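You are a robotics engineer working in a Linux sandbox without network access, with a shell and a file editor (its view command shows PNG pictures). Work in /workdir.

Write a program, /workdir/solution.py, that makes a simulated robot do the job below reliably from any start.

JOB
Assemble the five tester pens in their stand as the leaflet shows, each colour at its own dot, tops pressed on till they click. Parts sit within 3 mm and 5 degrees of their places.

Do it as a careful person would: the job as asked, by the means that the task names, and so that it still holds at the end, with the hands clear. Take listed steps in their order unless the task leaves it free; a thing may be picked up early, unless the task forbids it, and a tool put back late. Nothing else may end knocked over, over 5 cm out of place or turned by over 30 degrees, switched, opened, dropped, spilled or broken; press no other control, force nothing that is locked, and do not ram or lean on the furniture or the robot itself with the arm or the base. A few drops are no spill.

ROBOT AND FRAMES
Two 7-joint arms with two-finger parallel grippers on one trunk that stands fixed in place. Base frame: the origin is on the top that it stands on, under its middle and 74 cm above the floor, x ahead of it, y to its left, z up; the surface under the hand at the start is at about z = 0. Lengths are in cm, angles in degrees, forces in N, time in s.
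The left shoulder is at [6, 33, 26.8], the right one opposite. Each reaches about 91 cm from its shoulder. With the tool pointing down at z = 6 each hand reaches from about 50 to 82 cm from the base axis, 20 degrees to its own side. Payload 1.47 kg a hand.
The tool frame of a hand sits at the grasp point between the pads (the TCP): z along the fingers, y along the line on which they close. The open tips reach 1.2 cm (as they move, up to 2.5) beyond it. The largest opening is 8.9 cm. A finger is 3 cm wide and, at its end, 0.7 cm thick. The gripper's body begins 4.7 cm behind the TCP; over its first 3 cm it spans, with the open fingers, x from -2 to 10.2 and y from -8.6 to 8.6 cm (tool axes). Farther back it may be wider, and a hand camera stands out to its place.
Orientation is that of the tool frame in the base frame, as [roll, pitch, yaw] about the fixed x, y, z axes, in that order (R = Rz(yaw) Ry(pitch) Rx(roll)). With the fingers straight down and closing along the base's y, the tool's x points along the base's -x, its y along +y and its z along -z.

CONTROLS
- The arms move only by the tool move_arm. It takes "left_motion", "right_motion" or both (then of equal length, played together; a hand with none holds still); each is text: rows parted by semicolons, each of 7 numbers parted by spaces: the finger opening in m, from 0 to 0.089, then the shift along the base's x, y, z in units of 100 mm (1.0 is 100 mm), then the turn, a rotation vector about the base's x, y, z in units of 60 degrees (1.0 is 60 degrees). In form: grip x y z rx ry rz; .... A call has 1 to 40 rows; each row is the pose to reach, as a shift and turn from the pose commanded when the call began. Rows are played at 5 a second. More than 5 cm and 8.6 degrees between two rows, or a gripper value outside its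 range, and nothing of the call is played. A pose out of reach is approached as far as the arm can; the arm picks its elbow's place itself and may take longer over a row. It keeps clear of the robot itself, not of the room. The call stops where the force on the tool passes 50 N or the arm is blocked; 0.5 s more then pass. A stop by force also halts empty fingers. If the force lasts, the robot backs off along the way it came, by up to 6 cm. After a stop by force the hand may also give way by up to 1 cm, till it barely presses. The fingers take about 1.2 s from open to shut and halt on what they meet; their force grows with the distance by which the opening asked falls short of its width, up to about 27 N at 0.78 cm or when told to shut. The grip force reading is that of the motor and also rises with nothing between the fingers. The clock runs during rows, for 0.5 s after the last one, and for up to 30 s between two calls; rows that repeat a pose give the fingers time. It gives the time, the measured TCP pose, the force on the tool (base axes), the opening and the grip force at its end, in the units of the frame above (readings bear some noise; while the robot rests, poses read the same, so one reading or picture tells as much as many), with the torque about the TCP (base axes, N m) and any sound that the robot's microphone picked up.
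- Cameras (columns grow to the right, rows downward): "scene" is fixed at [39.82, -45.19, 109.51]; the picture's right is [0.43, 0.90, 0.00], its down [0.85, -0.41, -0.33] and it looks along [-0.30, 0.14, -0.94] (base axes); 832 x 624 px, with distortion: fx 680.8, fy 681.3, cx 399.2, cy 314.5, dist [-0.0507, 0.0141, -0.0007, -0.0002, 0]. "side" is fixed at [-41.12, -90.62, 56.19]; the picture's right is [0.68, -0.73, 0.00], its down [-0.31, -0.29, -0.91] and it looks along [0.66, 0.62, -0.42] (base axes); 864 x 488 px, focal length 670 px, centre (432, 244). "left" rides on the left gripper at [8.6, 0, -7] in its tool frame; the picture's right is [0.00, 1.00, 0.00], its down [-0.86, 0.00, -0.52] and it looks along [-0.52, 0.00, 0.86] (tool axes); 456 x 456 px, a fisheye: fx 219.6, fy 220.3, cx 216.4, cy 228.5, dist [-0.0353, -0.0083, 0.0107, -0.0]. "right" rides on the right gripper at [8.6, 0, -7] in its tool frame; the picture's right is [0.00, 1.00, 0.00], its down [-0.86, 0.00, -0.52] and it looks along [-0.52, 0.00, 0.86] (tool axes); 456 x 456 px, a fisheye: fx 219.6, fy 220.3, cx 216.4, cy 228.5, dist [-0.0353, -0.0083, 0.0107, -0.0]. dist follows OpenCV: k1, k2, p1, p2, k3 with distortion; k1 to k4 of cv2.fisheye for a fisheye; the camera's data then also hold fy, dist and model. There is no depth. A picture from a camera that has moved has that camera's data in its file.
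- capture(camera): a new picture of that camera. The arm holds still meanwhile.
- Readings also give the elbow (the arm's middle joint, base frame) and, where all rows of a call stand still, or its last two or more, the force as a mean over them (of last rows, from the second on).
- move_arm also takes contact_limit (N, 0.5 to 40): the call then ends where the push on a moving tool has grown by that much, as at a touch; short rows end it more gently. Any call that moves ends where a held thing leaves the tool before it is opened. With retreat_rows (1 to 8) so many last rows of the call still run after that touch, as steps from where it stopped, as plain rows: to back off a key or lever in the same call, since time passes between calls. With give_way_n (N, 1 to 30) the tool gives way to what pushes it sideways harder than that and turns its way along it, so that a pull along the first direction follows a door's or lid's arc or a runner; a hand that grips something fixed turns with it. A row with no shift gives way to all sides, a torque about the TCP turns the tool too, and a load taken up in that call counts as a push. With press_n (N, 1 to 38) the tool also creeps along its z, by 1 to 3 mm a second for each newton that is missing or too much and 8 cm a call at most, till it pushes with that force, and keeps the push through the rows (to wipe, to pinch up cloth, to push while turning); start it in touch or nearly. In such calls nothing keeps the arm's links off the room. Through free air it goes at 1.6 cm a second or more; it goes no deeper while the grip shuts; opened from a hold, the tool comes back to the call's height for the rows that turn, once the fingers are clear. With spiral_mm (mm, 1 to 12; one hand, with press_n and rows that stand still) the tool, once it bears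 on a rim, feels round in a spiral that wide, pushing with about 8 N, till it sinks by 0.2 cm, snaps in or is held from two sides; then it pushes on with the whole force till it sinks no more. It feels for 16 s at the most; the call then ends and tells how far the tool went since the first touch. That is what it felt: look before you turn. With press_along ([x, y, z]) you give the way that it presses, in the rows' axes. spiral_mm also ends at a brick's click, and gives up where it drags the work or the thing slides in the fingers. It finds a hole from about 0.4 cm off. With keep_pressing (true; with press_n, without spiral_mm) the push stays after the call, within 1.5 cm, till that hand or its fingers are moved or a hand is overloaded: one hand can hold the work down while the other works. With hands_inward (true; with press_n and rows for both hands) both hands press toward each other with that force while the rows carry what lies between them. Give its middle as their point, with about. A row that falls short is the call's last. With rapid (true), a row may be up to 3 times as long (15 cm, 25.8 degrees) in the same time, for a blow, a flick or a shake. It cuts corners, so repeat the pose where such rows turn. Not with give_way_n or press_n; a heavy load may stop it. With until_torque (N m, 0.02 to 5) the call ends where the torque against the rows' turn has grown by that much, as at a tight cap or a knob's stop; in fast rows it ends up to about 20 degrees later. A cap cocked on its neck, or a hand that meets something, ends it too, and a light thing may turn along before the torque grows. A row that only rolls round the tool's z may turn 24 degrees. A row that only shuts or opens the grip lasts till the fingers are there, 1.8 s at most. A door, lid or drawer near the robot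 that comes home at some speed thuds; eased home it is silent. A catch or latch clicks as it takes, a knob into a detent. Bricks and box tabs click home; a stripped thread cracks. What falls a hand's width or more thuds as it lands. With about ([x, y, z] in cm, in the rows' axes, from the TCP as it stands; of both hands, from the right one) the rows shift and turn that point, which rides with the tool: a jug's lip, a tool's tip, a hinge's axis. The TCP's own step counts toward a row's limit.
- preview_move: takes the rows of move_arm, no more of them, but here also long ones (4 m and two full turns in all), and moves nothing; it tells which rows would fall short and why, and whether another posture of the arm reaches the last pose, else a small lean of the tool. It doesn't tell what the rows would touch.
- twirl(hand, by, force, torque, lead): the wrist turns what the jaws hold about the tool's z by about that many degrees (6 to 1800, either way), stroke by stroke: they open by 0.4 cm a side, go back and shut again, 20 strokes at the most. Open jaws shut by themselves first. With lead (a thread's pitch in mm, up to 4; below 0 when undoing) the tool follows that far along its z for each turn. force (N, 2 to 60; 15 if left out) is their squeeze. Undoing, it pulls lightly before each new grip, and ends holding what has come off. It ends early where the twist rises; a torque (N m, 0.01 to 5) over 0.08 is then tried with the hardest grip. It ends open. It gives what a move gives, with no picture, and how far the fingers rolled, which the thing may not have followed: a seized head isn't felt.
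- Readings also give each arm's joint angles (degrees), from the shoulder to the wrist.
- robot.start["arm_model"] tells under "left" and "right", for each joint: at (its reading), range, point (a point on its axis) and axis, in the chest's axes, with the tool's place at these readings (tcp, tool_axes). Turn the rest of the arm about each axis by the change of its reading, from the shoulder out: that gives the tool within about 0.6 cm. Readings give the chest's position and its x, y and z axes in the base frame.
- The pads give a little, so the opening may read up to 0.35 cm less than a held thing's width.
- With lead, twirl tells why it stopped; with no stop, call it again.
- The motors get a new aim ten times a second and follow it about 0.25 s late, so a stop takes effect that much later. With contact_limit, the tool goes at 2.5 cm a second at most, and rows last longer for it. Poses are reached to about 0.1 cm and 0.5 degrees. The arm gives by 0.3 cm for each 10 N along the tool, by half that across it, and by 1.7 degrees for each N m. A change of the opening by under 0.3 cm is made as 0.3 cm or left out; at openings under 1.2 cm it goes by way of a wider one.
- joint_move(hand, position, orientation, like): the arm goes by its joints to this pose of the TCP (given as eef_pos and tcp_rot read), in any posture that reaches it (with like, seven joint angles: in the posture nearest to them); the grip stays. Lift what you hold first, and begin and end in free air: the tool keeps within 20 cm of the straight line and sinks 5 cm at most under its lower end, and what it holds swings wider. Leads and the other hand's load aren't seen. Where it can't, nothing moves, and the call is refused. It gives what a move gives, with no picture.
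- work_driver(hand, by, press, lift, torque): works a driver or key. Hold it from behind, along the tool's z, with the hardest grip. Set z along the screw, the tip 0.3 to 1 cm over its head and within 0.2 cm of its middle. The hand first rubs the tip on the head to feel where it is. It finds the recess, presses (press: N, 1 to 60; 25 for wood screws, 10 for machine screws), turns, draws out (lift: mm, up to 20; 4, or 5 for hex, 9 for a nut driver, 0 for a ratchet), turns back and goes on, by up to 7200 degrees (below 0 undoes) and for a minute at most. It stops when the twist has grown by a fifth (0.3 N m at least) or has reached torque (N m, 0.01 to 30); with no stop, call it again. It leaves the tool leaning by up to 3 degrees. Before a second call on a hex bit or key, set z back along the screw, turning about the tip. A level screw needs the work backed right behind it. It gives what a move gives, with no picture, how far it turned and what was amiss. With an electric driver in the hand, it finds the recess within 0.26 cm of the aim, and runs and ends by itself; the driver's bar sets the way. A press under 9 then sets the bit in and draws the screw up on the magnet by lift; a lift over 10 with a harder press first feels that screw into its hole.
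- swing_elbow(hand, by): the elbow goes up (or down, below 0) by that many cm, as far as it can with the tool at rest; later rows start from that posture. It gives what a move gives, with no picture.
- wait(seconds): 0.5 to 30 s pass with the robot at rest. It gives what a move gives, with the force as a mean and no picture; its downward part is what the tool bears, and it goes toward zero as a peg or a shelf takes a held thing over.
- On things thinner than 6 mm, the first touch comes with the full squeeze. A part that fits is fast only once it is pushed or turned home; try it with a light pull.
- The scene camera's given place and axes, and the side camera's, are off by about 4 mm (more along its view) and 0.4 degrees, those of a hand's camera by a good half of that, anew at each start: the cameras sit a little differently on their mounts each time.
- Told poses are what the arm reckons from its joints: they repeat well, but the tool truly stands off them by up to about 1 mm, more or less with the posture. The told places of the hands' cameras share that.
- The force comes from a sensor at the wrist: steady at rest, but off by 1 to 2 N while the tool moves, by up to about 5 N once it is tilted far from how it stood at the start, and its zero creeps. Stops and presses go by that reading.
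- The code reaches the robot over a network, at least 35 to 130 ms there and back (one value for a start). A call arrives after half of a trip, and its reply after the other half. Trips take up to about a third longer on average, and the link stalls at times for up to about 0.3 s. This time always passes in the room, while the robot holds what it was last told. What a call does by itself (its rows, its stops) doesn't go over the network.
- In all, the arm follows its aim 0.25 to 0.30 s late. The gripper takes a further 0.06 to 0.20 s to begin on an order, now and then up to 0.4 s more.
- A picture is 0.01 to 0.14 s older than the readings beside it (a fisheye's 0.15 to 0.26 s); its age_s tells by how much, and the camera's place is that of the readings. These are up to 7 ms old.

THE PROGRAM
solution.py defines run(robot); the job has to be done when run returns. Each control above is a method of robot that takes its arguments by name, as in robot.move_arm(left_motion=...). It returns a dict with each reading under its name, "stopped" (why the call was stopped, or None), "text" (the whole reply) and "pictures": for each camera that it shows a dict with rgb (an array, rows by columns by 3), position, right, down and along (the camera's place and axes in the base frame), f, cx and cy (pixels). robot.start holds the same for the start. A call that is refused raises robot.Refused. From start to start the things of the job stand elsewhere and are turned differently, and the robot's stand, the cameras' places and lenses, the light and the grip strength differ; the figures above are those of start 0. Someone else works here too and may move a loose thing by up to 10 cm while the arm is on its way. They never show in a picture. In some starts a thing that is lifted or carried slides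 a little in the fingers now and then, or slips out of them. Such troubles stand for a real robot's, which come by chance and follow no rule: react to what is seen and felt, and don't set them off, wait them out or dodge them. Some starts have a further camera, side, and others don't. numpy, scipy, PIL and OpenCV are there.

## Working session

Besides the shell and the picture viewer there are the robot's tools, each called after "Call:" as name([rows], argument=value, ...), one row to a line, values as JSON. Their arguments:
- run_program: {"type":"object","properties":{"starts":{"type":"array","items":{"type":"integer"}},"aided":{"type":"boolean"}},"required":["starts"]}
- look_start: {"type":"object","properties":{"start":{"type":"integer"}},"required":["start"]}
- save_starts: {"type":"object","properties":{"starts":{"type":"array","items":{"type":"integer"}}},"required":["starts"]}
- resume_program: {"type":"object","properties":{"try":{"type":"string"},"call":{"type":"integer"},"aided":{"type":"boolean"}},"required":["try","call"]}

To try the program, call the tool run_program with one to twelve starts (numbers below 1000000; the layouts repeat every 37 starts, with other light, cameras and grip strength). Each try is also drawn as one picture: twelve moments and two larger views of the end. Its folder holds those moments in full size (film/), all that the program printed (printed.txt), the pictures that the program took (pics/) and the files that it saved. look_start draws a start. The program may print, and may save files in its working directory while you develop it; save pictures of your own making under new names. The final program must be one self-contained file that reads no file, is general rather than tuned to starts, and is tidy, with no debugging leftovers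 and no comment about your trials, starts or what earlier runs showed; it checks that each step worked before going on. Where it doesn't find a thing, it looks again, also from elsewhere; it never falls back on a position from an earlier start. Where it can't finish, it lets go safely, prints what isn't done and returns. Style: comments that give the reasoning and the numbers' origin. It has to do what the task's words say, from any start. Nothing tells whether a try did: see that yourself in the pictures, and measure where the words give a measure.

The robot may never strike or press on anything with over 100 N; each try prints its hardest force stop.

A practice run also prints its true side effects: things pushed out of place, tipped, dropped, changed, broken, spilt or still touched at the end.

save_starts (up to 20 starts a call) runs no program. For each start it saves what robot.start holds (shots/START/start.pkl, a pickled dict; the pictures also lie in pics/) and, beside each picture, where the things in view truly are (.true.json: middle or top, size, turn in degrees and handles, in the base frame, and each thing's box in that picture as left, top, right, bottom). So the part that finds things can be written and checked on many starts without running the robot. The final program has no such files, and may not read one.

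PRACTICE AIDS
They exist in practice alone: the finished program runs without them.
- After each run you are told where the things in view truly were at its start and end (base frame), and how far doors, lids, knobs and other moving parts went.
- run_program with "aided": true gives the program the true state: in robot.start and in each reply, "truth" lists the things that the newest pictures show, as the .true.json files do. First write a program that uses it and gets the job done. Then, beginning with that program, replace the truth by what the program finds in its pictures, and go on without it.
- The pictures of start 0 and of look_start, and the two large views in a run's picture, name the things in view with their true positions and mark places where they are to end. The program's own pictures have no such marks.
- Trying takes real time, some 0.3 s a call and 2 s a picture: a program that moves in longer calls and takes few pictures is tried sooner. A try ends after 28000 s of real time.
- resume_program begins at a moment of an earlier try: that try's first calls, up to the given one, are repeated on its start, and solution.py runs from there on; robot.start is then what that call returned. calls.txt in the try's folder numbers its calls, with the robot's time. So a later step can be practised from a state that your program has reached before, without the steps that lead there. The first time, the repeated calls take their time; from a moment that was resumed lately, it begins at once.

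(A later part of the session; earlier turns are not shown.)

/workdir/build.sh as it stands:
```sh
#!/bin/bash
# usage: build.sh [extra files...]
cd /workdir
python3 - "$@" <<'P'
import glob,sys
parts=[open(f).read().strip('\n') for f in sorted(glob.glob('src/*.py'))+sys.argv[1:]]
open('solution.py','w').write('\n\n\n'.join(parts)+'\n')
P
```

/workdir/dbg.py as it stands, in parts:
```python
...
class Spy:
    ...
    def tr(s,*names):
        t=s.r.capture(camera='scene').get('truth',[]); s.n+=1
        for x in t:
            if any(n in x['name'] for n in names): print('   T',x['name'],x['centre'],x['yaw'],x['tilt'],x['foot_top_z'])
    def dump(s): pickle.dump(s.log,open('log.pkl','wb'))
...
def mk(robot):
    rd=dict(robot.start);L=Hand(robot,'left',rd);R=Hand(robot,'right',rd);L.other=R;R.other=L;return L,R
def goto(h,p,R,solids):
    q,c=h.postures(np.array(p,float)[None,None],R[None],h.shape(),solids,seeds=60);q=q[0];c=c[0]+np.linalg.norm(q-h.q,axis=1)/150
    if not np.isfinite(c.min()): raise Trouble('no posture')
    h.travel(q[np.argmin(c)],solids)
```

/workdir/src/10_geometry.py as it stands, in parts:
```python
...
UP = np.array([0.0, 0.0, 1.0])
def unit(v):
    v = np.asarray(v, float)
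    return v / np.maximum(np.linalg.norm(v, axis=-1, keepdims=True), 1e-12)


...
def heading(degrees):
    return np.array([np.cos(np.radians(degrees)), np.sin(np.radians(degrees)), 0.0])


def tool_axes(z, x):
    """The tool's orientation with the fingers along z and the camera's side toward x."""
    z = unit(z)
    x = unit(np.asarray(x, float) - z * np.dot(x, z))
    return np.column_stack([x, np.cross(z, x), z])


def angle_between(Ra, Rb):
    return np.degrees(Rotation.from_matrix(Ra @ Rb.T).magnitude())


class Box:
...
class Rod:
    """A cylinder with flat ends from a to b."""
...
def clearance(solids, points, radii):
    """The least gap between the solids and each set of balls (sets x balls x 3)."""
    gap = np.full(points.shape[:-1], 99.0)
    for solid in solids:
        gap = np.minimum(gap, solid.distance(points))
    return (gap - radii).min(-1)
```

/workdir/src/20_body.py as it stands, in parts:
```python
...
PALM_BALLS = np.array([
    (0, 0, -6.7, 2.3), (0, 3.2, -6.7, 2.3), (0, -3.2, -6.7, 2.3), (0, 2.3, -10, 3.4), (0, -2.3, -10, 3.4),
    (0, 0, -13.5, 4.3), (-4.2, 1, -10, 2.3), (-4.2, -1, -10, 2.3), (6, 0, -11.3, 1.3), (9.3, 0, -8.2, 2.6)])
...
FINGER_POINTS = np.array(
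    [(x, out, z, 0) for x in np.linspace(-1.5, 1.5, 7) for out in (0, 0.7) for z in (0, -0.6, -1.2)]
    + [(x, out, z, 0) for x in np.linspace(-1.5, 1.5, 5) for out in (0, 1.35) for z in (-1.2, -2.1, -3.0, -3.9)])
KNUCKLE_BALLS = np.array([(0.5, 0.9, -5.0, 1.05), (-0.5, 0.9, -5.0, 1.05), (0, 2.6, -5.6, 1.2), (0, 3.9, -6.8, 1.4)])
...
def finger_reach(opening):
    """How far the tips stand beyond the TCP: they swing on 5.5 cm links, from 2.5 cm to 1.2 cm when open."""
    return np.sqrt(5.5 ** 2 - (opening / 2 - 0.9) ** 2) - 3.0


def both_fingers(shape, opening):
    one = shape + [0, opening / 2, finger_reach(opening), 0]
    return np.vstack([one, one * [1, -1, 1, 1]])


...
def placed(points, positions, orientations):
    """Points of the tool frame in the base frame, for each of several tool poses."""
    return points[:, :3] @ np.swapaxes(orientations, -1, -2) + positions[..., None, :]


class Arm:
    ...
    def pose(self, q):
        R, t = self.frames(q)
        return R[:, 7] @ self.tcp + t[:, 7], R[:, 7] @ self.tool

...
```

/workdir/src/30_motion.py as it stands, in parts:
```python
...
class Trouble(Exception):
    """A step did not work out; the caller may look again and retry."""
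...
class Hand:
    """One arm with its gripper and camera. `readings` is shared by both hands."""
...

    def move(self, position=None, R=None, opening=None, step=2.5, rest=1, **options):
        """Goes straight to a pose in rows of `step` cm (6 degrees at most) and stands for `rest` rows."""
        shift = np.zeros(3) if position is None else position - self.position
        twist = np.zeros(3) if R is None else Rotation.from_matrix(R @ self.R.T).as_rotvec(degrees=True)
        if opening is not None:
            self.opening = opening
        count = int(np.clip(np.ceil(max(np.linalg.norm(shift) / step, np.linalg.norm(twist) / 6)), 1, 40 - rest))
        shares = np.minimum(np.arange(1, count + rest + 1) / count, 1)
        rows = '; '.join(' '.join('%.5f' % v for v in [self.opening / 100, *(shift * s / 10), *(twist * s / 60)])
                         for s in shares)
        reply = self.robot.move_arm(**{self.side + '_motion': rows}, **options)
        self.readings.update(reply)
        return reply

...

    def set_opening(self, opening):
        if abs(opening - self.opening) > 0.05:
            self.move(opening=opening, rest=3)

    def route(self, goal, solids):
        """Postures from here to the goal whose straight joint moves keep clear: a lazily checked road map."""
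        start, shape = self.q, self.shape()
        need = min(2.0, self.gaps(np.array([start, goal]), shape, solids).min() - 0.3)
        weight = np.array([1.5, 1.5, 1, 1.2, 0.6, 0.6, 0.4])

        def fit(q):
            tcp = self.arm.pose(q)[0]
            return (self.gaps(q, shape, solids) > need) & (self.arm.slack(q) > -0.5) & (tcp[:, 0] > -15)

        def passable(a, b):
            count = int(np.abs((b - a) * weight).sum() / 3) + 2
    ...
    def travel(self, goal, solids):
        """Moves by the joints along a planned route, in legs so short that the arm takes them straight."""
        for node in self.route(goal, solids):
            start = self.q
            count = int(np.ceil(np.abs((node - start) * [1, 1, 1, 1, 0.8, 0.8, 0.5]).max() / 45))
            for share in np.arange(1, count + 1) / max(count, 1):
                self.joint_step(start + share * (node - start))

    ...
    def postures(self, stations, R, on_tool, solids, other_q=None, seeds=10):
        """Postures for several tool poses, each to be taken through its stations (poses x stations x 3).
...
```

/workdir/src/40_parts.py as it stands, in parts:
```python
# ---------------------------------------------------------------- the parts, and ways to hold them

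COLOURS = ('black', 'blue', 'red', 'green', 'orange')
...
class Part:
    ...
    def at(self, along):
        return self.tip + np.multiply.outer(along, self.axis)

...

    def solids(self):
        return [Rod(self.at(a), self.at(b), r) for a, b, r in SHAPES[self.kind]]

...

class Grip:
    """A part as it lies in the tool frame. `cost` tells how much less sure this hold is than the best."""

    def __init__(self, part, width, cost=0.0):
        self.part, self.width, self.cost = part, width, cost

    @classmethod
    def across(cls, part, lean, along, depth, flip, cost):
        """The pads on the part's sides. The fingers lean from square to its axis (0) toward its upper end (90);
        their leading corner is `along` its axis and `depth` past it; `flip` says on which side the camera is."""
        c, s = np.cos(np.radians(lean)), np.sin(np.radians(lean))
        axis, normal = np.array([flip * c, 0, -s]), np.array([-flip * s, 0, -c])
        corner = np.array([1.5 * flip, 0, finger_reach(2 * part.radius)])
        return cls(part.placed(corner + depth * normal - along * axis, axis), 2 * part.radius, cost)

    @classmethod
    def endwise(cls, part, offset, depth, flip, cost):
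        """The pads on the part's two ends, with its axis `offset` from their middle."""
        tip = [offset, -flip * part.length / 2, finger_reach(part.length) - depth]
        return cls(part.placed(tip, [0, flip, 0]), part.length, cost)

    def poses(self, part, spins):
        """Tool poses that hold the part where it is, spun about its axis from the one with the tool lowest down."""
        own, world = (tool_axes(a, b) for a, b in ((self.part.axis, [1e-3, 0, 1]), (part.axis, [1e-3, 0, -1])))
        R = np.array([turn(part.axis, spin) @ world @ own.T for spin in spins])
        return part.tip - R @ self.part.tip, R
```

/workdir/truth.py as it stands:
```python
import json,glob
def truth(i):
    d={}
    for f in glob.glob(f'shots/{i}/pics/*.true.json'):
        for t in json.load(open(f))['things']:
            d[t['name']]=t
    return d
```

```bash
cd /workdir && python3 - <<'E'
s=open('src/40_parts.py').read()
s=s[:s.index('class Grip:')].rstrip()+'\n'
s=s.replace("# ---------------------------------------------------------------- the parts, and ways to hold them","# ---------------------------------------------------------------- the parts")
s=s.replace('''    def solids(self):
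        return [Rod(self.at(a)''','''    def in_tool(self, position, R):
        return self.placed((self.tip - position) @ R, self.axis @ R)

    def in_room(self, position, R):
        return self.placed(position + R @ self.tip, R @ self.axis)

    def solids(self):
        return [Rod(self.at(a)''')
open('src/40_parts.py','w').write(s)
s=open('src/30_motion.py').read()
a=s.index("    def move(self");b=s.index("    def set_opening")
s=s[:a]+'''    def shift(self, shift, twist=np.zeros(3), step=2.5, rest=1, **options):
        """Goes straight by `shift` in rows of `step` cm (6 degrees at most) and stands for `rest` rows."""
        count = int(np.clip(np.ceil(max(np.linalg.norm(shift) / step, np.linalg.norm(twist) / 6)), 1, 40 - rest))
        shares = np.minimum(np.arange(1, count + rest + 1) / count, 1)
        rows = '; '.join(' '.join('%.5f' % v for v in [self.opening / 100, *(shift * s / 10), *(twist * s / 60)])
                         for s in shares)
        reply = self.robot.move_arm(**{self.side + '_motion': rows}, **options)
        self.readings.update(reply)
        return reply

    def reach(self, position, R, **options):
        """A straight move through free air, which has to arrive."""
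        twist = Rotation.from_matrix(R @ self.R.T).as_rotvec(degrees=True)
        reply = self.shift(position - self.position, twist * (np.linalg.norm(twist) > 0.3), **options)
        if reply['stopped'] or np.linalg.norm(self.position - position) > 0.5 or angle_between(self.R, R) > 2.5:
            raise Trouble('the %s hand was stopped short' % self.side)

    def aim(self, point, target):
        """Brings a point of the tool frame to the target. Joint friction leaves each move about 0.05 cm off,
        so smaller errors are not worth a further move."""
        for _ in range(3):
            error = target - self.position - self.R @ point
            if np.linalg.norm(error[:2]) < 0.06 and abs(error[2]) < 0.15:
                break
            self.shift(error * (1 if np.linalg.norm(error) > 0.2 else 0.8), step=1.5)

'''+s[b:]
s=s.replace("""        if abs(opening - self.opening) > 0.05:
            self.move(opening=opening, rest=3)""","""        if abs(opening - self.opening) > 0.05:
            self.opening = opening
            self.shift(np.zeros(3), rest=3)""")
s=s.replace("need = min(2.0,","need = min(2.5,")
open('src/30_motion.py','w').write(s)
E
cat > src/50_holds.py <<'E'
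# ---------------------------------------------------------------- ways to hold a part

# Holds with the pads on the part's sides, from which it can be fitted. The fingers lean from square to its axis
# (0 degrees) toward its upper end (90); their leading corner lies `along` the axis and `depth` past it. A lying
# part has to be stood up, and a lean near 45 shares that quarter turn between taking and fitting.
# Each row: lean, along, depth, cost (how much less sure it is than the best).
SQUARE = {('barrel', False): ((40, 11.3, 1.2, 0), (50, 11.0, 1.2, 0.2), (30, 11.6, 1.0, 0.3),
                              (40, 11.0, 0.48, 2), (25, 11.4, 0.48, 2), (10, 11.7, 0.48, 2)),
          ('barrel', True): ((90, 9.6, 1.5, 0), (70, 10.0, 1.1, 0.5), (50, 10.6, 1.1, 1)),
          ('refill', False): ((30, 10.2, 0.22, 0), (15, 10.4, 0.22, 0), (0, 11.5, 0.22, 0)),
          ('refill', True): ((90, 9.1, 1.5, 0), (70, 9.5, 1.0, 0.7), (50, 9.9, 0.9, 1.5)),
          ('top', False): ((30, 2.5, 0.55, 0), (38, 2.3, 0.55, 0.2), (45, 2.3, 0.55, 0.5), (22, 2.8, 0.55, 0.2),
                           (0, 3.9, 0.55, 0.3)),
          ('top', True): ((90, 1.4, 1.5, 0), (75, 1.9, 1.1, 0.5), (60, 2.4, 1.1, 1))}
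# Gaps below the first figure rule a pose out; the second covers what seeing and moving are commonly off by.
LEAST_GAP, GOOD_GAP = 0.1, 0.4


class Hold:
    """A tool pose at a part, with the opening to come with and the least one that the fingers will close to."""

    def __init__(self, part, position, R, opening, width, cost):
        self.position, self.R, self.opening, self.width, self.cost = position, R, opening, width, cost
        self.part = part.in_tool(position, R)
        self.kind = None


def square_holds(part):
    width = 2 * part.radius
    if part.upright:
        normals = [unit(np.cross(part.axis, heading(a))) for a in range(0, 360, 15)]
    else:
        normals = [unit(UP - part.axis * part.axis[2])]
    holds = []
    for (lean, along, depth, cost), flip in itertools.product(SQUARE[part.kind, part.upright], (1, -1)):
        c, s = np.cos(np.radians(lean)), np.sin(np.radians(lean))
        for normal in normals:
            R = tool_axes(-c * normal - s * part.axis, flip * (c * part.axis - s * normal))
            position = part.at(along) - depth * normal - R @ [1.5 * flip, 0, finger_reach(width)]
            holds.append(Hold(part, position, R, width + 1.0, width, cost))
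            holds[-1].kind = lean, depth, flip
    return holds


def gripper_gaps(positions, R, openings, widths, solids):
    """The least gap from the gripper to the solids, as it comes down from above and closes, for each pose."""
    finger = np.vstack([FINGER_POINTS, KNUCKLE_BALLS])
    tips = finger[finger[:, 2] == 0]
    palm = PALM_BALLS + [0, 0, 0, 0.4]
    gaps, live = np.full(len(R), 9.0), np.arange(len(R))
    for shape, opening, rise in ((tips, openings, 0), (tips, widths, 0), (palm, None, 0), (finger, openings, 0),
                                 (finger, widths, 0), (finger, openings, 1.5), (finger, openings, 4), (palm, None, 4)):
        balls = shape if opening is None else both_fingers(shape, opening[live])
        points = placed(balls, positions[live] + rise * UP, R[live])
        middle = points.mean((0, 1))
        span = np.linalg.norm(points - middle, axis=-1).max() + balls[..., 3].max()
        near = [solid for solid in solids if solid.distance(middle) < span + 1]
        gaps[live] = np.minimum(gaps[live], clearance(near, points, balls[..., 3]))
        live = live[gaps[live] > LEAST_GAP]
        if not len(live):
            break
    return gaps


def clear_holds(holds, solids):
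    """Those of the holds that keep clear of the solids, the narrow ones at a higher cost, best first."""
    if not holds:
        return []
    columns = (np.array([getattr(hold, name) for hold in holds]) for name in ('position', 'R', 'opening', 'width'))
    gaps = gripper_gaps(*columns, solids)
    for hold, gap in zip(holds, gaps):
        hold.cost += 8 * max(0, GOOD_GAP - gap) + 0.5 * max(0, 1 - gap)
    return sorted((hold for hold, gap in zip(holds, gaps) if gap > LEAST_GAP), key=lambda hold: hold.cost)


def standing_holds(held, tip, width):
    """Tool poses that stand the held part (tool frame) upright with its tip there, one for each 15 degrees."""
    part = held.placed(tip, UP)
    own = tool_axes(held.axis, [0, 1, 0])
    turns = [tool_axes(UP, heading(a)) @ own.T for a in range(0, 360, 15)]
    return [Hold(part, tip - R @ held.tip, R, width + 0.8, width, 0) for R in turns]
E
python3 - <<'E'
s=open('/workdir/src/20_body.py').read()
s=s.replace('''    one = shape + [0, opening / 2, finger_reach(opening), 0]
    return np.vstack([one, one * [1, -1, 1, 1]])''','''    """The points of both fingers in the tool frame, for one opening or for each of several."""
    one = shape + np.stack(np.broadcast_arrays(0, opening / 2, finger_reach(opening), 0), -1)[..., None, :]
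    return np.concatenate([one, one * [1, -1, 1, 1]], -2)''')
s=s.replace("return points[:, :3] @ np.swapaxes","return points[..., :3] @ np.swapaxes")
open('/workdir/src/20_body.py','w').write(s)
E
cat > aid.py <<'E'
class Surroundings:
    def __init__(self, free): self.free=free
    def distance(self, points):
        out=np.min([s.distance(points) for s in self.free],0)
        return np.maximum(points[...,2]-27,(points[...,2]-2*out)/np.sqrt(5))
class Kit:
    def __init__(s,t):
        t={v['name']:v for v in t}
        bl=[v for k,v in t.items() if 'pen barrel' in k]
        off={'blue':34.5,'orange':30.3,'red':26.1,'black':21.9,'green':17.7}
        Sx=np.median([v['centre'][0] for v in bl])-1.1;Sy=np.median([v['centre'][1]-off[v['name'].split()[0]] for v in bl])
        s.S=np.array([Sx,Sy,0]);I=np.eye(3)
        s.floors=[Box([0,0,-5.3],I,[400,400,10]),Box([Sx+.2,Sy,0.15],I,[15.5,75,0.9])]
        s.fixtures=[Box([Sx,Sy,3.4],I,[7,23,5]),Box([Sx+4.7,Sy-26,3.15],I,[3.6,21,4.5]),Box([Sx-3.2,Sy-26,1.7],I,[3.5,20.8,1.6]),
          Box([Sx+1.1-3.2,Sy+26.1,1.6],I,[1.2,21,1.7]),Box([Sx+1.1+3.2,Sy+26.1,1.6],I,[1.2,21,1.7])]
        s.around=[Surroundings([Box([Sx+10.5-50,Sy,0],I,[100,99,400]),Rod([6,33,-200],[6,33,200],16),Rod([6,-33,-200],[6,-33,200],16)]),Box([Sx+37+50,0,0],I,[100,400,400])]
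        s.holes={c:np.array([Sx+.75,Sy+8.4-4.2*i,5.9]) for i,c in enumerate(COLOURS)}
        s.bay=np.array([Sx+1.1,Sy+26.1,0.9])
def truth_parts(t):
    parts={}
    for v in t:
        k=v['name'];w=k.split();c=np.array(v['centre'])
        if 'pen barrel' in k: parts['barrel',w[0]]=Part('barrel',w[0],c-5.9*(UP if v['tilt']<20 else heading(v['yaw']+90)),UP if v['tilt']<20 else heading(v['yaw']+90))
        elif 'refill' in k: parts['refill',w[1]]=Part('refill',w[1],c-[0,0,5.25],[0,0,1])
        elif 'pen top' in k:
            a=UP if v['tilt']<20 else heading(v['yaw']+90)
            if v['tilt']>=20: c[2]=1.55 if c[2]>1.2 else .65
            parts['top',w[0]]=Part('top',w[0],c-1.8*a,a)
    return parts
E
cat > job0.py <<'E'
HOVER=8.0
RIM={'barrel':0,'refill':7.4,'top':7.4}
DEPTH={'barrel':4.4,'refill':8.6,'top':0.8}
class Job:
    def __init__(self, robot):
        self.robot=robot
        self.hands=mk(robot)
        t=robot.start['truth']
        self.kit=Kit(t) if 'SAVED' not in globals() else Kit(SAVED);self.parts=truth_parts(t)
    def solids(self,*but):
        return self.kit.floors+self.kit.fixtures+[s for k,p in self.parts.items() if k not in but for s in p.solids()]
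    def everything(self,*but): return self.solids(*but)+self.kit.around
    def reachable(self,hand,holds,rise,solids):
        """(hold, posture, cost) for each posture that takes the hand from above down to a hold"""
        if not holds: return []
        stations=np.array([[h.position+rise*UP,h.position] for h in holds])
        q,cost=hand.postures(stations,np.array([h.R for h in holds]),PALM_BALLS,solids,Hand.REST,8)
        return [(holds[i],q[i,j],cost[i,j]+holds[i].cost) for i,j in zip(*np.nonzero(np.isfinite(cost)))]
    def plan(self,key,holds,ends,end_rise):
        solids=self.everything(key)
        holds=clear_holds(holds,solids)
        best=(np.inf,)
        kinds={}
        for h in holds: kinds.setdefault(h.kind,[]).append(h)
        for hand in sorted(self.hands,key=lambda h:h.parked):
            change=1.5*(not hand.other.parked)
            for group in kinds.values():
                if group[0].cost+change>=best[0]: continue
                starts=self.reachable(hand,group[:24],HOVER,solids)
                if not starts or min(s[2] for s in starts)+change>=best[0]: continue
                goals=self.reachable(hand,clear_holds(ends(group[0]),self.everything(key,('barrel',key[1]),('refill',key[1]))),end_rise,solids)
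                if not goals: continue
                a,b=np.array([s[1] for s in starts]),np.array([g[1] for g in goals])
                total=np.array([s[2] for s in starts])[:,None]+[g[2] for g in goals]+np.linalg.norm(a[:,None]-b,axis=-1)/150+np.linalg.norm(a-hand.q,axis=1)[:,None]/300+change
                i,j=np.unravel_index(total.argmin(),total.shape)
                if total[i,j]<best[0]: best=(total[i,j],hand,starts[i][0],a[i])
        if len(best)==1: return None
        print('plan',key,best[1].side,best[2].kind,'cost %.1f'%best[0])
        return best[1:]
    def go(self,hand,q):
        if not hand.other.parked: hand.other.travel(Hand.REST,self.everything())
        hand.travel(q,self.everything())
    def take(self,key,hand,hold,q):
        hand.set_opening(hold.opening);self.go(hand,q)
        hand.reach(hold.position+2*UP,hold.R)
        hand.aim(np.zeros(3),hold.position+2*UP)
        r=hand.shift(hold.position-hand.position,step=0.5,contact_limit=4)
        hand.set_opening(max(hold.width-0.9,0))
        held=self.parts.pop(key).in_tool(hand.position,hand.R)
        held.tip[1]=0;held.axis[1]=0
        hand.load=held.balls()
        hand.shift(HOVER*UP)
        return held
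    def diag(self,hand,key,held,what):
        t=self.robot.capture(camera=hand.side)['truth']
        for v in t:
            if key[1] in v['name'] and key[0] in v['name']:
                print('   D',what,key,'centre in tool',(np.array(v['centre'])-hand.position)@hand.R,'expected',held.centre,'tilt',v['tilt'],'w',hand.width)
    def fit(self,key):
        kind,colour=key
        rim=self.kit.holes[colour]+RIM[kind]*UP;end=rim-DEPTH[kind]*UP;rise=5+DEPTH[kind]
        plan=self.plan(key,square_holds(self.parts[key]),lambda h:standing_holds(h.part,end,h.width),rise)
        if plan is None: print('NO PLAN',key);return
        hand,hold,q=plan
        held=self.take(key,hand,hold,q);self.diag(hand,key,held,'lifted')
        goals=self.reachable(hand,clear_holds(standing_holds(held,end,hold.width),self.everything(('barrel',colour),('refill',colour))),rise,self.everything())
        goal,q,_=min(goals,key=lambda g:g[2]+np.linalg.norm(g[1]-hand.q)/150)
        self.go(hand,q)
        hand.reach(goal.position+(DEPTH[kind]+0.6)*UP,goal.R);hand.aim(held.tip,rim+0.6*UP);self.diag(hand,key,held,'over')
        self.robot.v=True
        if kind=='barrel':
            for k in range(4):
                z=held.in_room(hand.position,hand.R).tip[2]
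                if z<end[2]+0.15: break
                hand.shift((end[2]-z)*UP,step=0.25,contact_limit=4+2*k)
        else:
            hand.shift(-(DEPTH[kind]+0.6)*UP,step=0.4 if kind=='refill' else 0.1,contact_limit=2.5)
        if kind=='top':
            for n in(15,19):
                r=hand.shift(np.zeros(3),rest=8,press_n=n,press_along=[0,0,-1])
                if 'snap' in r['text']: break
            hand.shift(0.3*UP)
        self.robot.v=False
        hand.set_opening(hold.width+0.8);hand.load=np.zeros((0,4))
        hand.shift(7*UP)
        self.parts[key]=held.placed(end if kind!='refill' else self.kit.holes[colour]-4.4*UP,UP)
        self.robot.tr(colour+' pen b',colour+' pen t' if kind=='top' else colour+' ref')
Hand.parked=property(lambda s:np.abs(s.q-Hand.REST).max()<12)
E
cat > exp.py <<'E'
def run(robot):
    r=Spy(robot,False);job=Job(r)
    print(sorted(job.parts))
    for h in job.hands:
        if h.position[2]<33: h.shift((33-h.position[2])*UP)
    for kind in('barrel','refill'):
        for c in COLOURS:
            t=time.time();job.fit((kind,c));print('t',round(time.time()-t),'calls',r.n)
    r.dump()
E
./build.sh dbg.py aid.py job0.py exp.py && python3 -c "import solution"
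```

```text
(no output)
```

Call:
run_program(starts=[12], aided=true)

```text
start 12: the program ran to its end; ended at 326 s after 210 calls; force stops 0; side effects: none; picture: runs/017_start12/film.png
truly, at the start (base frame, cm): black pen barrel middle [26.9, 12.4, 2.7], turned -90.0 degrees; bare black refill middle [30.5, -31.3, 6.6], turned -90.0 degrees; blue pen barrel middle [26.9, 25.0, 2.7], turned -90.0 degrees; bare blue refill middle [30.5, -43.8, 6.6], turned -90.0 degrees; red pen barrel middle [26.9, 16.6, 2.7], turned -90.0 degrees; bare red refill middle [30.5, -35.4, 6.6], turned -90.0 degrees; green pen barrel middle [26.9, 8.2, 2.7], turned -90.0 degrees; bare green refill middle [30.5, -27.1, 6.6], turned -90.0 degrees; orange pen barrel middle [26.9, 20.8, 2.7], turned -90.0 degrees; bare orange refill middle [30.5, -39.6, 6.6], turned -90.0 degrees; black pen top middle [25.7, -33.8, 1.5], turned -29.0 degrees; blue pen top middle [27.1, -41.7, 1.5], turned 133.0 degrees; red pen top middle [27.6, -44.1, 1.5], turned 146.0 degrees; green pen top middle [22.6, -27.1, 3.5], turned -90.0 degrees; orange pen top middle [19.4, -31.9, 1.5], turned -36.0 degrees; tester pen leaflet middle [50.7, -21.4, 13.3], turned -90.0 degrees
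truly, at the end (base frame, cm): black pen barrel middle [26.6, -1.1, 7.4], turned -68.0 degrees; bare black refill middle [26.5, -1.2, 6.9], turned -104.0 degrees; blue pen barrel middle [26.6, -5.3, 7.4], turned -64.0 degrees; bare blue refill middle [26.6, -5.3, 6.9], turned -41.0 degrees; red pen barrel middle [26.4, -9.7, 7.4], turned -112.0 degrees; bare red refill middle [24.1, -7.6, 6.2], turned -111.0 degrees; green pen barrel middle [26.5, -13.8, 7.4], turned -112.0 degrees; bare green refill middle [26.5, -13.8, 6.9], turned -75.0 degrees; orange pen barrel middle [26.6, -17.8, 7.4], turned -113.0 degrees; bare orange refill middle [26.6, -17.8, 6.9], turned -45.0 degrees; black pen top middle [25.7, -33.8, 1.5], turned -29.0 degrees; blue pen top middle [27.1, -41.7, 1.5], turned 133.0 degrees; red pen top middle [27.6, -44.1, 1.5], turned 146.0 degrees; green pen top middle [22.6, -27.1, 3.5], turned -90.0 degrees; orange pen top middle [19.4, -31.9, 1.5], turned -36.0 degrees; pen tester stand middle [25.8, -9.5, 3.4], turned -90.0 degrees
36, -71]  {'contact_limit': 2.5} 
   T black pen barrel [26.6, -1.1, 7.4] -68.0 0 [1.5, 13.3]
   T bare black refill [26.5, -1.2, 6.9] -104.0 0 [1.6, 12.1]
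t 23 calls 138
plan ('refill', 'blue') right (90, 1.5, -1) cost 2.6
   D lifted ('refill', 'blue') centre in tool [0.01 0.01 6.42] expected [-0.01  0.    6.35] tilt 1 w 0.6
   D over ('refill', 'blue') centre in tool [-0.   -0.04  6.39] expected [-0.01  0.    6.35] tilt 1 w 0.6
  #158 move r [26.52, -5.42, 16.29] [-179.7, -0.3, 14.9] F [0.0, -0.4, -0.2] w 0.6 q [64, -20, -10, 148, -4, 51, 42]  {'contact_limit': 2.5} 
   T blue pen barrel [26.6, -5.3, 7.4] -64.0 0 [1.5, 13.3]
   T bare blue refill [26.6, -5.3, 6.9] -41.0 0 [1.6, 12.1]
t 43 calls 161
plan ('refill', 'red') right (90, 1.5, -1) cost 1.0
   D lifted ('refill', 'red') centre in tool [-0.01  0.01  6.38] expected [-0.03  0.    6.3 ] tilt 1 w 0.6
   D over ('refill', 'red') centre in tool [ 0.01 -0.02  6.31] expected [-0.03  0.    6.3 ] tilt 1 w 0.6
  #175 move r [26.54, -9.48, 20.04] [-179.6, -0.3, -15.1] F [0.8, 0.2, -0.6] w 0.6 q [78, -34, -26, 149, -16, 62, 78]  {'contact_limit': 2.5} ["stopped in row 16 (right hand): the force on the tool changed by as much as was asked; the commanded pose now lies on the row's line, as far along as "]
   T red pen barrel [26.4, -9.7, 7.4] -112.0 5 [1.5, 13.3]
   T bare red refill [24.1, -7.6, 6.2] -111.0 90 [5.8, 6.6]
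t 16 calls 178
plan ('refill', 'green') right (90, 1.5, 1) cost 0.7
   D lifted ('refill', 'green') centre in tool [ 0.06 -0.02  6.42] expected [0.09 0.   6.38] tilt 0 w 0.6
   D over ('refill', 'green') centre in tool [ 0.09 -0.06  6.45] expected [0.09 0.   6.38] tilt 0 w 0.6
  #190 move r [26.46, -13.69, 16.29] [-180.0, 0.0, -15.2] F [0.2, -0.4, -0.4] w 0.6 q [71, -38, -27, 158, -19, 58, 75]  {'contact_limit': 2.5} 
   T green pen barrel [26.5, -13.8, 7.4] -112.0 0 [1.5, 13.3]
   T bare green refill [26.5, -13.8, 6.9] -75.0 0 [1.6, 12.1]
t 15 calls 193
plan ('refill', 'orange') right (90, 1.5, 1) cost 0.9
   D lifted ('refill', 'orange') centre in tool [ 0.04 -0.05  6.39] expected [0.03 0.   6.35] tilt 1 w 0.6
   D over ('refill', 'orange') centre in tool [ 0.01 -0.02  6.4 ] expected [0.03 0.   6.35] tilt 1 w 0.6
  #207 move r [26.52, -17.93, 16.33] [180.0, 0.2, 0.0] F [0.2, -0.3, -0.3] w 0.6 q [66, -46, -29, 162, -23, 63, 56]  {'contact_limit': 2.5} 
   T orange pen barrel [26.6, -17.8, 7.4] -113.0 0 [1.5, 13.3]
   T bare orange refill [26.6, -17.8, 6.9] -45.0 0 [1.6, 12.1]
t 16 calls 210
```

```bash
cd /workdir && head -50 runs/017_start12/printed.txt | cut -c1-175
```

```text
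[('barrel', 'black'), ('barrel', 'blue'), ('barrel', 'green'), ('barrel', 'orange'), ('barrel', 'red'), ('refill', 'black'), ('refill', 'blue'), ('refill', 'green'), ('refill'
plan ('barrel', 'black') left (10, 0.48, -1) cost 9.9
   D lifted ('barrel', 'black') centre in tool [4.25 0.03 2.93] expected [4.3  0.   3.03] tilt 90 w 1.16
   D over ('barrel', 'black') centre in tool [4.36 0.04 2.93] expected [4.3  0.   3.03] tilt 1 w 1.16
  #24 move l [25.07, -2.65, 14.98] [179.7, 80.2, -135.1] F [0.4, -0.2, 0.5] w 1.16 q [100, 37, -12, 104, -43, 104, -32]  {'contact_limit': 4} ["stopped in row 11 (left hand): 
  #25 move l [25.06, -2.65, 14.98] [179.4, 80.3, -135.4] F [0.5, 0.0, 0.7] w 1.16 q [100, 37, -12, 104, -43, 104, -32]  {'contact_limit': 6} ["stopped in row 3 (left hand): th
  #26 move l [25.08, -2.66, 14.98] [179.2, 80.3, -135.6] F [0.5, 0.4, 1.0] w 1.16 q [100, 37, -12, 104, -43, 104, -32]  {'contact_limit': 8} ["stopped in row 3 (left hand): th
  #27 move l [25.07, -2.69, 14.97] [178.1, 80.2, -136.5] F [0.4, 0.1, 1.2] w 1.16 q [100, 37, -12, 104, -43, 104, -32]  {'contact_limit': 10} ["stopped in row 4 (left hand): t
   T black pen barrel [26.6, -1.1, 7.4] -68.0 0 [1.5, 13.3]
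   T bare black refill [30.5, -31.3, 6.6] -90.0 1 [1.3, 11.8]
t 26 calls 30
plan ('barrel', 'blue') left (10, 0.48, -1) cost 8.1
   D lifted ('barrel', 'blue') centre in tool [4.26 0.06 3.08] expected [4.27 0.   3.07] tilt 90 w 1.16
   D over ('barrel', 'blue') centre in tool [4.42 0.01 3.06] expected [4.27 0.   3.07] tilt 1 w 1.12
  #48 move l [24.62, -6.49, 15.04] [179.9, 80.2, -150.1] F [0.8, 0.4, 1.2] w 1.12 q [109, 35, -17, 109, -51, 95, -35]  {'contact_limit': 4} ["stopped in row 11 (left hand): th
  #49 move l [24.58, -6.45, 15.04] [-179.3, 80.3, -149.1] F [1.1, 0.3, 0.4] w 1.12 q [109, 35, -17, 109, -51, 96, -35]  {'contact_limit': 6} ["stopped in row 3 (left hand): th
  #50 move l [24.59, -6.44, 15.04] [-179.5, 80.2, -149.4] F [0.7, 0.5, 1.2] w 1.12 q [108, 35, -17, 109, -51, 96, -35]  {'contact_limit': 8} ["stopped in row 3 (left hand): th
  #51 move l [24.61, -6.46, 15.03] [-179.9, 80.2, -149.8] F [0.6, 1.0, 1.3] w 1.12 q [108, 35, -16, 109, -51, 96, -35]  {'contact_limit': 10} ["stopped in row 4 (left hand): t
   T blue pen barrel [26.6, -5.3, 7.4] -66.0 0 [1.5, 13.3]
   T bare blue refill [30.5, -43.8, 6.6] -90.0 1 [1.3, 11.8]
t 24 calls 54
plan ('barrel', 'red') left (10, 0.48, -1) cost 7.7
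   D lifted ('barrel', 'red') centre in tool [4.42 0.02 3.  ] expected [4.39 0.   3.06] tilt 90 w 1.16
   D over ('barrel', 'red') centre in tool [ 4.45 -0.07  2.94] expected [4.39 0.   3.06] tilt 1 w 1.16
  #69 move l [24.4, -10.15, 15.12] [179.7, 80.2, -165.2] F [0.6, -0.1, 0.8] w 1.16 q [93, 31, 4, 114, -68, 95, -32]  {'contact_limit': 4} ["stopped in row 12 (left hand): the 
  #70 move l [24.38, -10.14, 15.12] [-179.7, 80.2, -164.6] F [1.2, 0.1, 1.1] w 1.16 q [93, 31, 4, 114, -68, 95, -32]  {'contact_limit': 6} ["stopped in row 3 (left hand): the 
  #71 move l [24.37, -10.16, 15.12] [-179.3, 80.2, -164.1] F [1.2, 0.2, 0.6] w 1.16 q [93, 31, 4, 114, -68, 95, -32]  {'contact_limit': 8} ["stopped in row 3 (left hand): the 
  #72 move l [24.36, -10.16, 15.12] [-179.4, 80.2, -164.1] F [0.8, 0.1, 1.2] w 1.12 q [93, 31, 4, 114, -68, 95, -32]  {'contact_limit': 10} ["stopped in row 4 (left hand): the
   T red pen barrel [26.4, -9.6, 7.4] -113.0 3 [1.5, 13.3]
   T bare red refill [30.5, -35.4, 6.6] -90.0 1 [1.3, 11.8]
t 23 calls 75
plan ('barrel', 'green') left (10, 0.48, -1) cost 8.6
   D lifted ('barrel', 'green') centre in tool [ 4.33 -0.03  3.03] expected [4.28 0.   3.02] tilt 90 w 1.12
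   D over ('barrel', 'green') centre in tool [ 4.32 -0.09  2.96] expected [4.28 0.   3.02] tilt 1 w 1.12
  #91 move l [24.39, -13.77, 15.03] [179.6, 79.7, 179.7] F [0.8, -0.2, 0.4] w 1.12 q [74, 30, 26, 120, -86, 95, -31]  {'contact_limit': 4} ["stopped in row 12 (left hand): the
  #92 move l [24.4, -13.79, 15.03] [179.4, 79.7, 179.5] F [1.0, 0.0, 0.7] w 1.12 q [74, 30, 26, 120, -86, 95, -32]  {'contact_limit': 6} ["stopped in row 3 (left hand): the fo
  #93 move l [24.39, -13.72, 15.02] [179.2, 79.8, 179.3] F [1.3, 0.3, 1.0] w 1.12 q [74, 30, 25, 120, -86, 95, -31]  {'contact_limit': 8} ["stopped in row 4 (left hand): the f
  #94 move l [24.42, -13.79, 15.02] [179.0, 79.8, 179.2] F [1.1, 0.5, 1.6] w 1.12 q [74, 30, 25, 120, -86, 95, -32]  {'contact_limit': 10} ["stopped in row 4 (left hand): the 
   T green pen barrel [26.5, -13.8, 7.4] -113.0 0 [1.5, 13.3]
   T bare green refill [30.5, -27.1, 6.6] -90.0 1 [1.3, 11.8]
t 24 calls 97
plan ('barrel', 'orange') left (10, 0.48, -1) cost 8.2
   D lifted ('barrel', 'orange') centre in tool [4.37 0.02 3.05] expected [4.31 0.   3.05] tilt 90 w 1.16
   D over ('barrel', 'orange') centre in tool [ 4.39 -0.05  3.04] expected [4.31 0.   3.05] tilt 1 w 1.12
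  #113 move l [24.35, -17.98, 15.1] [-179.6, 79.9, -179.7] F [0.7, 0.1, 1.1] w 1.12 q [93, 33, 3, 111, -80, 87, -36]  {'contact_limit': 4} ["stopped in row 11 (left hand): the
  #114 move l [24.34, -17.94, 15.1] [-179.8, 80.0, -180.0] F [0.6, 0.2, 1.3] w 1.12 q [93, 33, 3, 111, -80, 87, -36]  {'contact_limit': 6} ["stopped in row 3 (left hand): the 
  #115 move l [24.37, -17.96, 15.1] [-180.0, 80.0, 179.9] F [0.8, 0.5, 1.2] w 1.12 q [93, 33, 3, 111, -80, 87, -36]  {'contact_limit': 8} ["stopped in row 3 (left hand): the f
  #116 move l [24.39, -17.95, 15.09] [-180.0, 80.0, 179.8] F [1.0, 0.5, 1.2] w 1.12 q [93, 33, 3, 111, -80, 87, -36]  {'contact_limit': 10} ["stopped in row 4 (left hand): the
   T orange pen barrel [26.6, -17.8, 7.4] -113.0 0 [1.5, 13.3]
   T bare orange refill [30.5, -39.7, 6.6] -90.0 1 [1.3, 11.8]
```

```bash
cd /workdir && python3 - <<'E'
import pickle
s=pickle.load(open('shots/12/start.pkl','rb'))
from truth import truth
t=truth(12)
open('saved.py','w').write('SAVED=%r\n'%[{k:v[k] for k in('name','centre','yaw','tilt')} for v in t.values()])
E
cat > exp.py <<'E'
def run(robot):
    r=Spy(robot,False);robot.start['truth']=SAVED;job=Job(r);L,Rh=job.hands;A=np.array
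    for c in COLOURS:
        job.parts['barrel',c]=Part('barrel',c,job.kit.holes[c]-4.4*UP,UP);job.parts.pop(('refill',c),None)
    R=tool_axes(-UP,[1,0,0])
    Rh.set_opening(6)
    goto(Rh,[22,-38,14],R,job.everything());r.capture(camera='right')
    Rh.set_opening(0)
    r.v=True
    # drag the red top away from the blue one
    Rh.reach(A([27.1,-44.3,9]),R);r.tr('red pen top','blue pen top')
    Rh.shift(A([0,0,-5]),step=0.3,contact_limit=3);r.tr('red pen top','blue pen top')
    Rh.shift(A([0,-2.5,0]),step=0.2,press_n=4);r.tr('red pen top','blue pen top')
    Rh.shift(A([0,0,8]));r.tr('red pen top','blue pen top')
    Rh.set_opening(6);Rh.reach(A([22,-42,14]),R);r.capture(camera='right')
    r.dump()
E
./build.sh dbg.py saved.py aid.py job0.py exp.py
```

```text
(no output)
```

Call:
resume_program(try="017_start12", call=208, aided=true)

```text
start 12: the program ran to its end; ended at 345 s after 15 calls; force stops 0; side effects: none; picture: runs/018_start12/film.png
truly, at the start (base frame, cm): black pen barrel middle [26.9, 12.4, 2.7], turned -90.0 degrees; bare black refill middle [30.5, -31.3, 6.6], turned -90.0 degrees; blue pen barrel middle [26.9, 25.0, 2.7], turned -90.0 degrees; bare blue refill middle [30.5, -43.8, 6.6], turned -90.0 degrees; red pen barrel middle [26.9, 16.6, 2.7], turned -90.0 degrees; bare red refill middle [30.5, -35.4, 6.6], turned -90.0 degrees; green pen barrel middle [26.9, 8.2, 2.7], turned -90.0 degrees; bare green refill middle [30.5, -27.1, 6.6], turned -90.0 degrees; orange pen barrel middle [26.9, 20.8, 2.7], turned -90.0 degrees; bare orange refill middle [30.5, -39.6, 6.6], turned -90.0 degrees; black pen top middle [25.7, -33.8, 1.5], turned -29.0 degrees; blue pen top middle [27.1, -41.7, 1.5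], turned 133.0 degrees; red pen top middle [27.6, -44.1, 1.5], turned 146.0 degrees; green pen top middle [22.6, -27.1, 3.5], turned -90.0 degrees; orange pen top middle [19.4, -31.9, 1.5], turned -36.0 degrees; tester pen leaflet middle [50.7, -21.4, 13.3], turned -90.0 degrees
truly, at the end (base frame, cm): black pen barrel middle [26.6, -1.1, 7.4], turned -68.0 degrees; bare black refill middle [26.5, -1.2, 6.9], turned -104.0 degrees; blue pen barrel middle [26.6, -5.3, 7.4], turned -64.0 degrees; bare blue refill middle [26.6, -5.3, 6.9], turned -41.0 degrees; red pen barrel middle [26.4, -9.7, 7.4], turned -112.0 degrees; bare red refill middle [24.1, -7.6, 6.2], turned -111.0 degrees; green pen barrel middle [26.5, -13.8, 7.4], turned -112.0 degrees; bare green refill middle [26.5, -13.8, 6.9], turned -75.0 degrees; orange pen barrel middle [26.6, -17.8, 7.4], turned -113.0 degrees; bare orange refill middle [26.6, -17.8, 6.9], turned -45.0 degrees; black pen top middle [25.7, -33.8, 1.5], turned -29.0 degrees; blue pen top middle [27.1, -41.7, 1.5], turned 133.0 degrees; red pen top middle [27.0, -44.0, 1.5], turned 149.0 degrees; green pen top middle [22.6, -27.1, 3.5], turned -90.0 degrees; orange pen top middle [19.4, -31.9, 1.5], turned -36.0 degrees; practice cloth middle [21.0, -63.8, 1.5], its own corners [[12.3, -57.1, 2.0], [10.3, -70.6, 0.2], [28.8, -69.4, 1.2], [30.8, -59.1, 0.1]], 31% lying open
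  #5 move r [27.11, -44.26, 9.05] [179.9, 0.1, 0.2] F [0.1, -0.3, -0.5] w 0.0 q [26, -61, -62, 168, -57, 68, 14]   
   T blue pen top [27.1, -41.7, 1.5] 133.0 90 [0.8, 2.3]
   T red pen top [27.6, -44.1, 1.5] 146.0 90 [0.8, 2.3]
  #7 move r [27.18, -44.32, 4.54] [179.9, 0.0, 0.2] F [0.5, -0.1, 0.4] w 0.0 q [30, -54, -75, 169, -68, 57, 17]  {'contact_limit': 3} ["stopped in row 18 (right hand): the force on the tool changed by as much as was asked; the commanded pose now lies on the row's line, as far along as "]
   T blue pen top [27.1, -41.7, 1.5] 133.0 90 [0.8, 2.3]
   T red pen top [27.6, -44.1, 1.5] 147.0 90 [0.8, 2.3]
  #9 move r [27.13, -46.85, 3.87] [179.9, 0.1, 0.2] F [0.4, -0.5, -0.1] w 0.0 q [30, -52, -79, 166, -70, 56, 14]  {'press_n': 4} 
   T blue pen top [27.1, -41.7, 1.5] 133.0 90 [0.8, 2.3]
   T red pen top [27.7, -44.8, 2.0] -72.0 116 [0.4, 3.5]
  #11 move r [27.1, -46.83, 11.9] [179.9, 0.0, 0.2] F [0.2, -0.3, -0.3] w 0.0 q [23, -62, -58, 164, -53, 72, 8]   
   T blue pen top [27.1, -41.7, 1.5] 133.0 90 [0.8, 2.3]
   T red pen top [27.0, -44.0, 1.5] 149.0 90 [0.7, 2.4]
  #13 move r [27.11, -46.83, 11.89] [179.9, 0.0, 0.2] F [0.3, -0.4, -0.4] w 5.96 q [23, -62, -58, 164, -53, 72, 8]   
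  #14 move r [22.03, -41.97, 13.97] [179.9, 0.0, 0.2] F [0.4, -0.3, -0.4] w 5.96 q [13, -79, -42, 173, -42, 85, 8]
```

```bash
cd /workdir && ls runs/018_start12/pics | grep right.png && python3 -c "
import cv2,numpy as np,glob
f=sorted(glob.glob('runs/018_start12/pics/*right.png'))[-2:]
ims=[cv2.imread(n) for n in f]
cv2.imwrite('v/a.png',np.hstack([cv2.resize(i[60:340,70:370],None,fx=2,fy=2,interpolation=cv2.INTER_CUBIC) for i in ims]))"
```

```text
249_right.png
262_right.png
```

View /workdir/v/a.png

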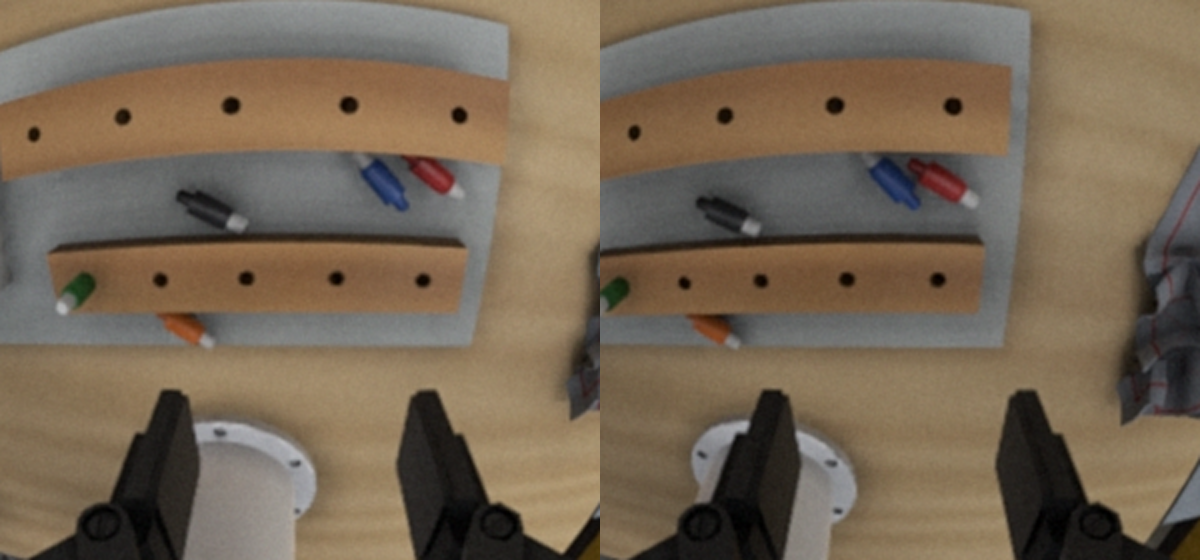

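```bash
cd /workdir && cat > exp.py <<'E'
def run(robot):
    r=Spy(robot,False);robot.start['truth']=SAVED;job=Job(r);L,Rh=job.hands;A=np.array
    for c in COLOURS:
        job.parts['barrel',c]=Part('barrel',c,job.kit.holes[c]-4.4*UP,UP);job.parts.pop(('refill',c),None)
    R=tool_axes(-UP,[1,0,0])
    Rh.set_opening(4.4)
    goto(Rh,[25.95,-33.8,11],R,job.everything())
    r.v=True
    def grab(p,R,c,to):
        Rh.set_opening(4.4)
        Rh.reach(A([p[0],p[1],8]),R);Rh.aim(np.zeros(3),A([p[0],p[1],5.5]))
        Rh.shift(A([0,0,-2.3]),step=0.3,contact_limit=3);r.tr(c+' pen top')
        Rh.shift(A([0,0,.1]))
        Rh.set_opening(2.8);r.tr(c+' pen top')
        Rh.set_opening(0.3);r.tr(c+' pen top')
        Rh.shift(A([0,0,8]));r.tr(c+' pen top');r.capture(camera='right')
        Rh.reach(A([to[0],to[1],11]),R);r.tr(c+' pen top')
        Rh.shift(A([0,0,-8.6]),step=0.5,contact_limit=3);r.tr(c+' pen top')
        Rh.set_opening(Rh.width+0.6);Rh.shift(A([0,0,8]));r.tr(c+' pen top')
    grab([26.1,-33.8],R,'black',[37,-36])
    # push blue with the closed fingers edge on
    Rh.set_opening(0);R2=tool_axes(-UP,[0,-1,0])
    r.v=False;goto(Rh,[25.25,-45.3,11],R2,job.everything());r.v=True
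    Rh.aim(np.zeros(3),A([25.25,-45.3,6]));Rh.shift(A([0,0,-2.15]),step=0.3,contact_limit=3);r.tr('blue pen top','red pen top')
    for k in range(2):
        Rh.shift(A([0,2.5,0]),step=0.3,contact_limit=4);r.tr('blue pen top','red pen top')
    Rh.shift(A([0,0,8]));r.tr('blue pen top','red pen top')
    r.dump()
E
./build.sh dbg.py saved.py aid.py job0.py exp.py
```

```text
(no output)
```

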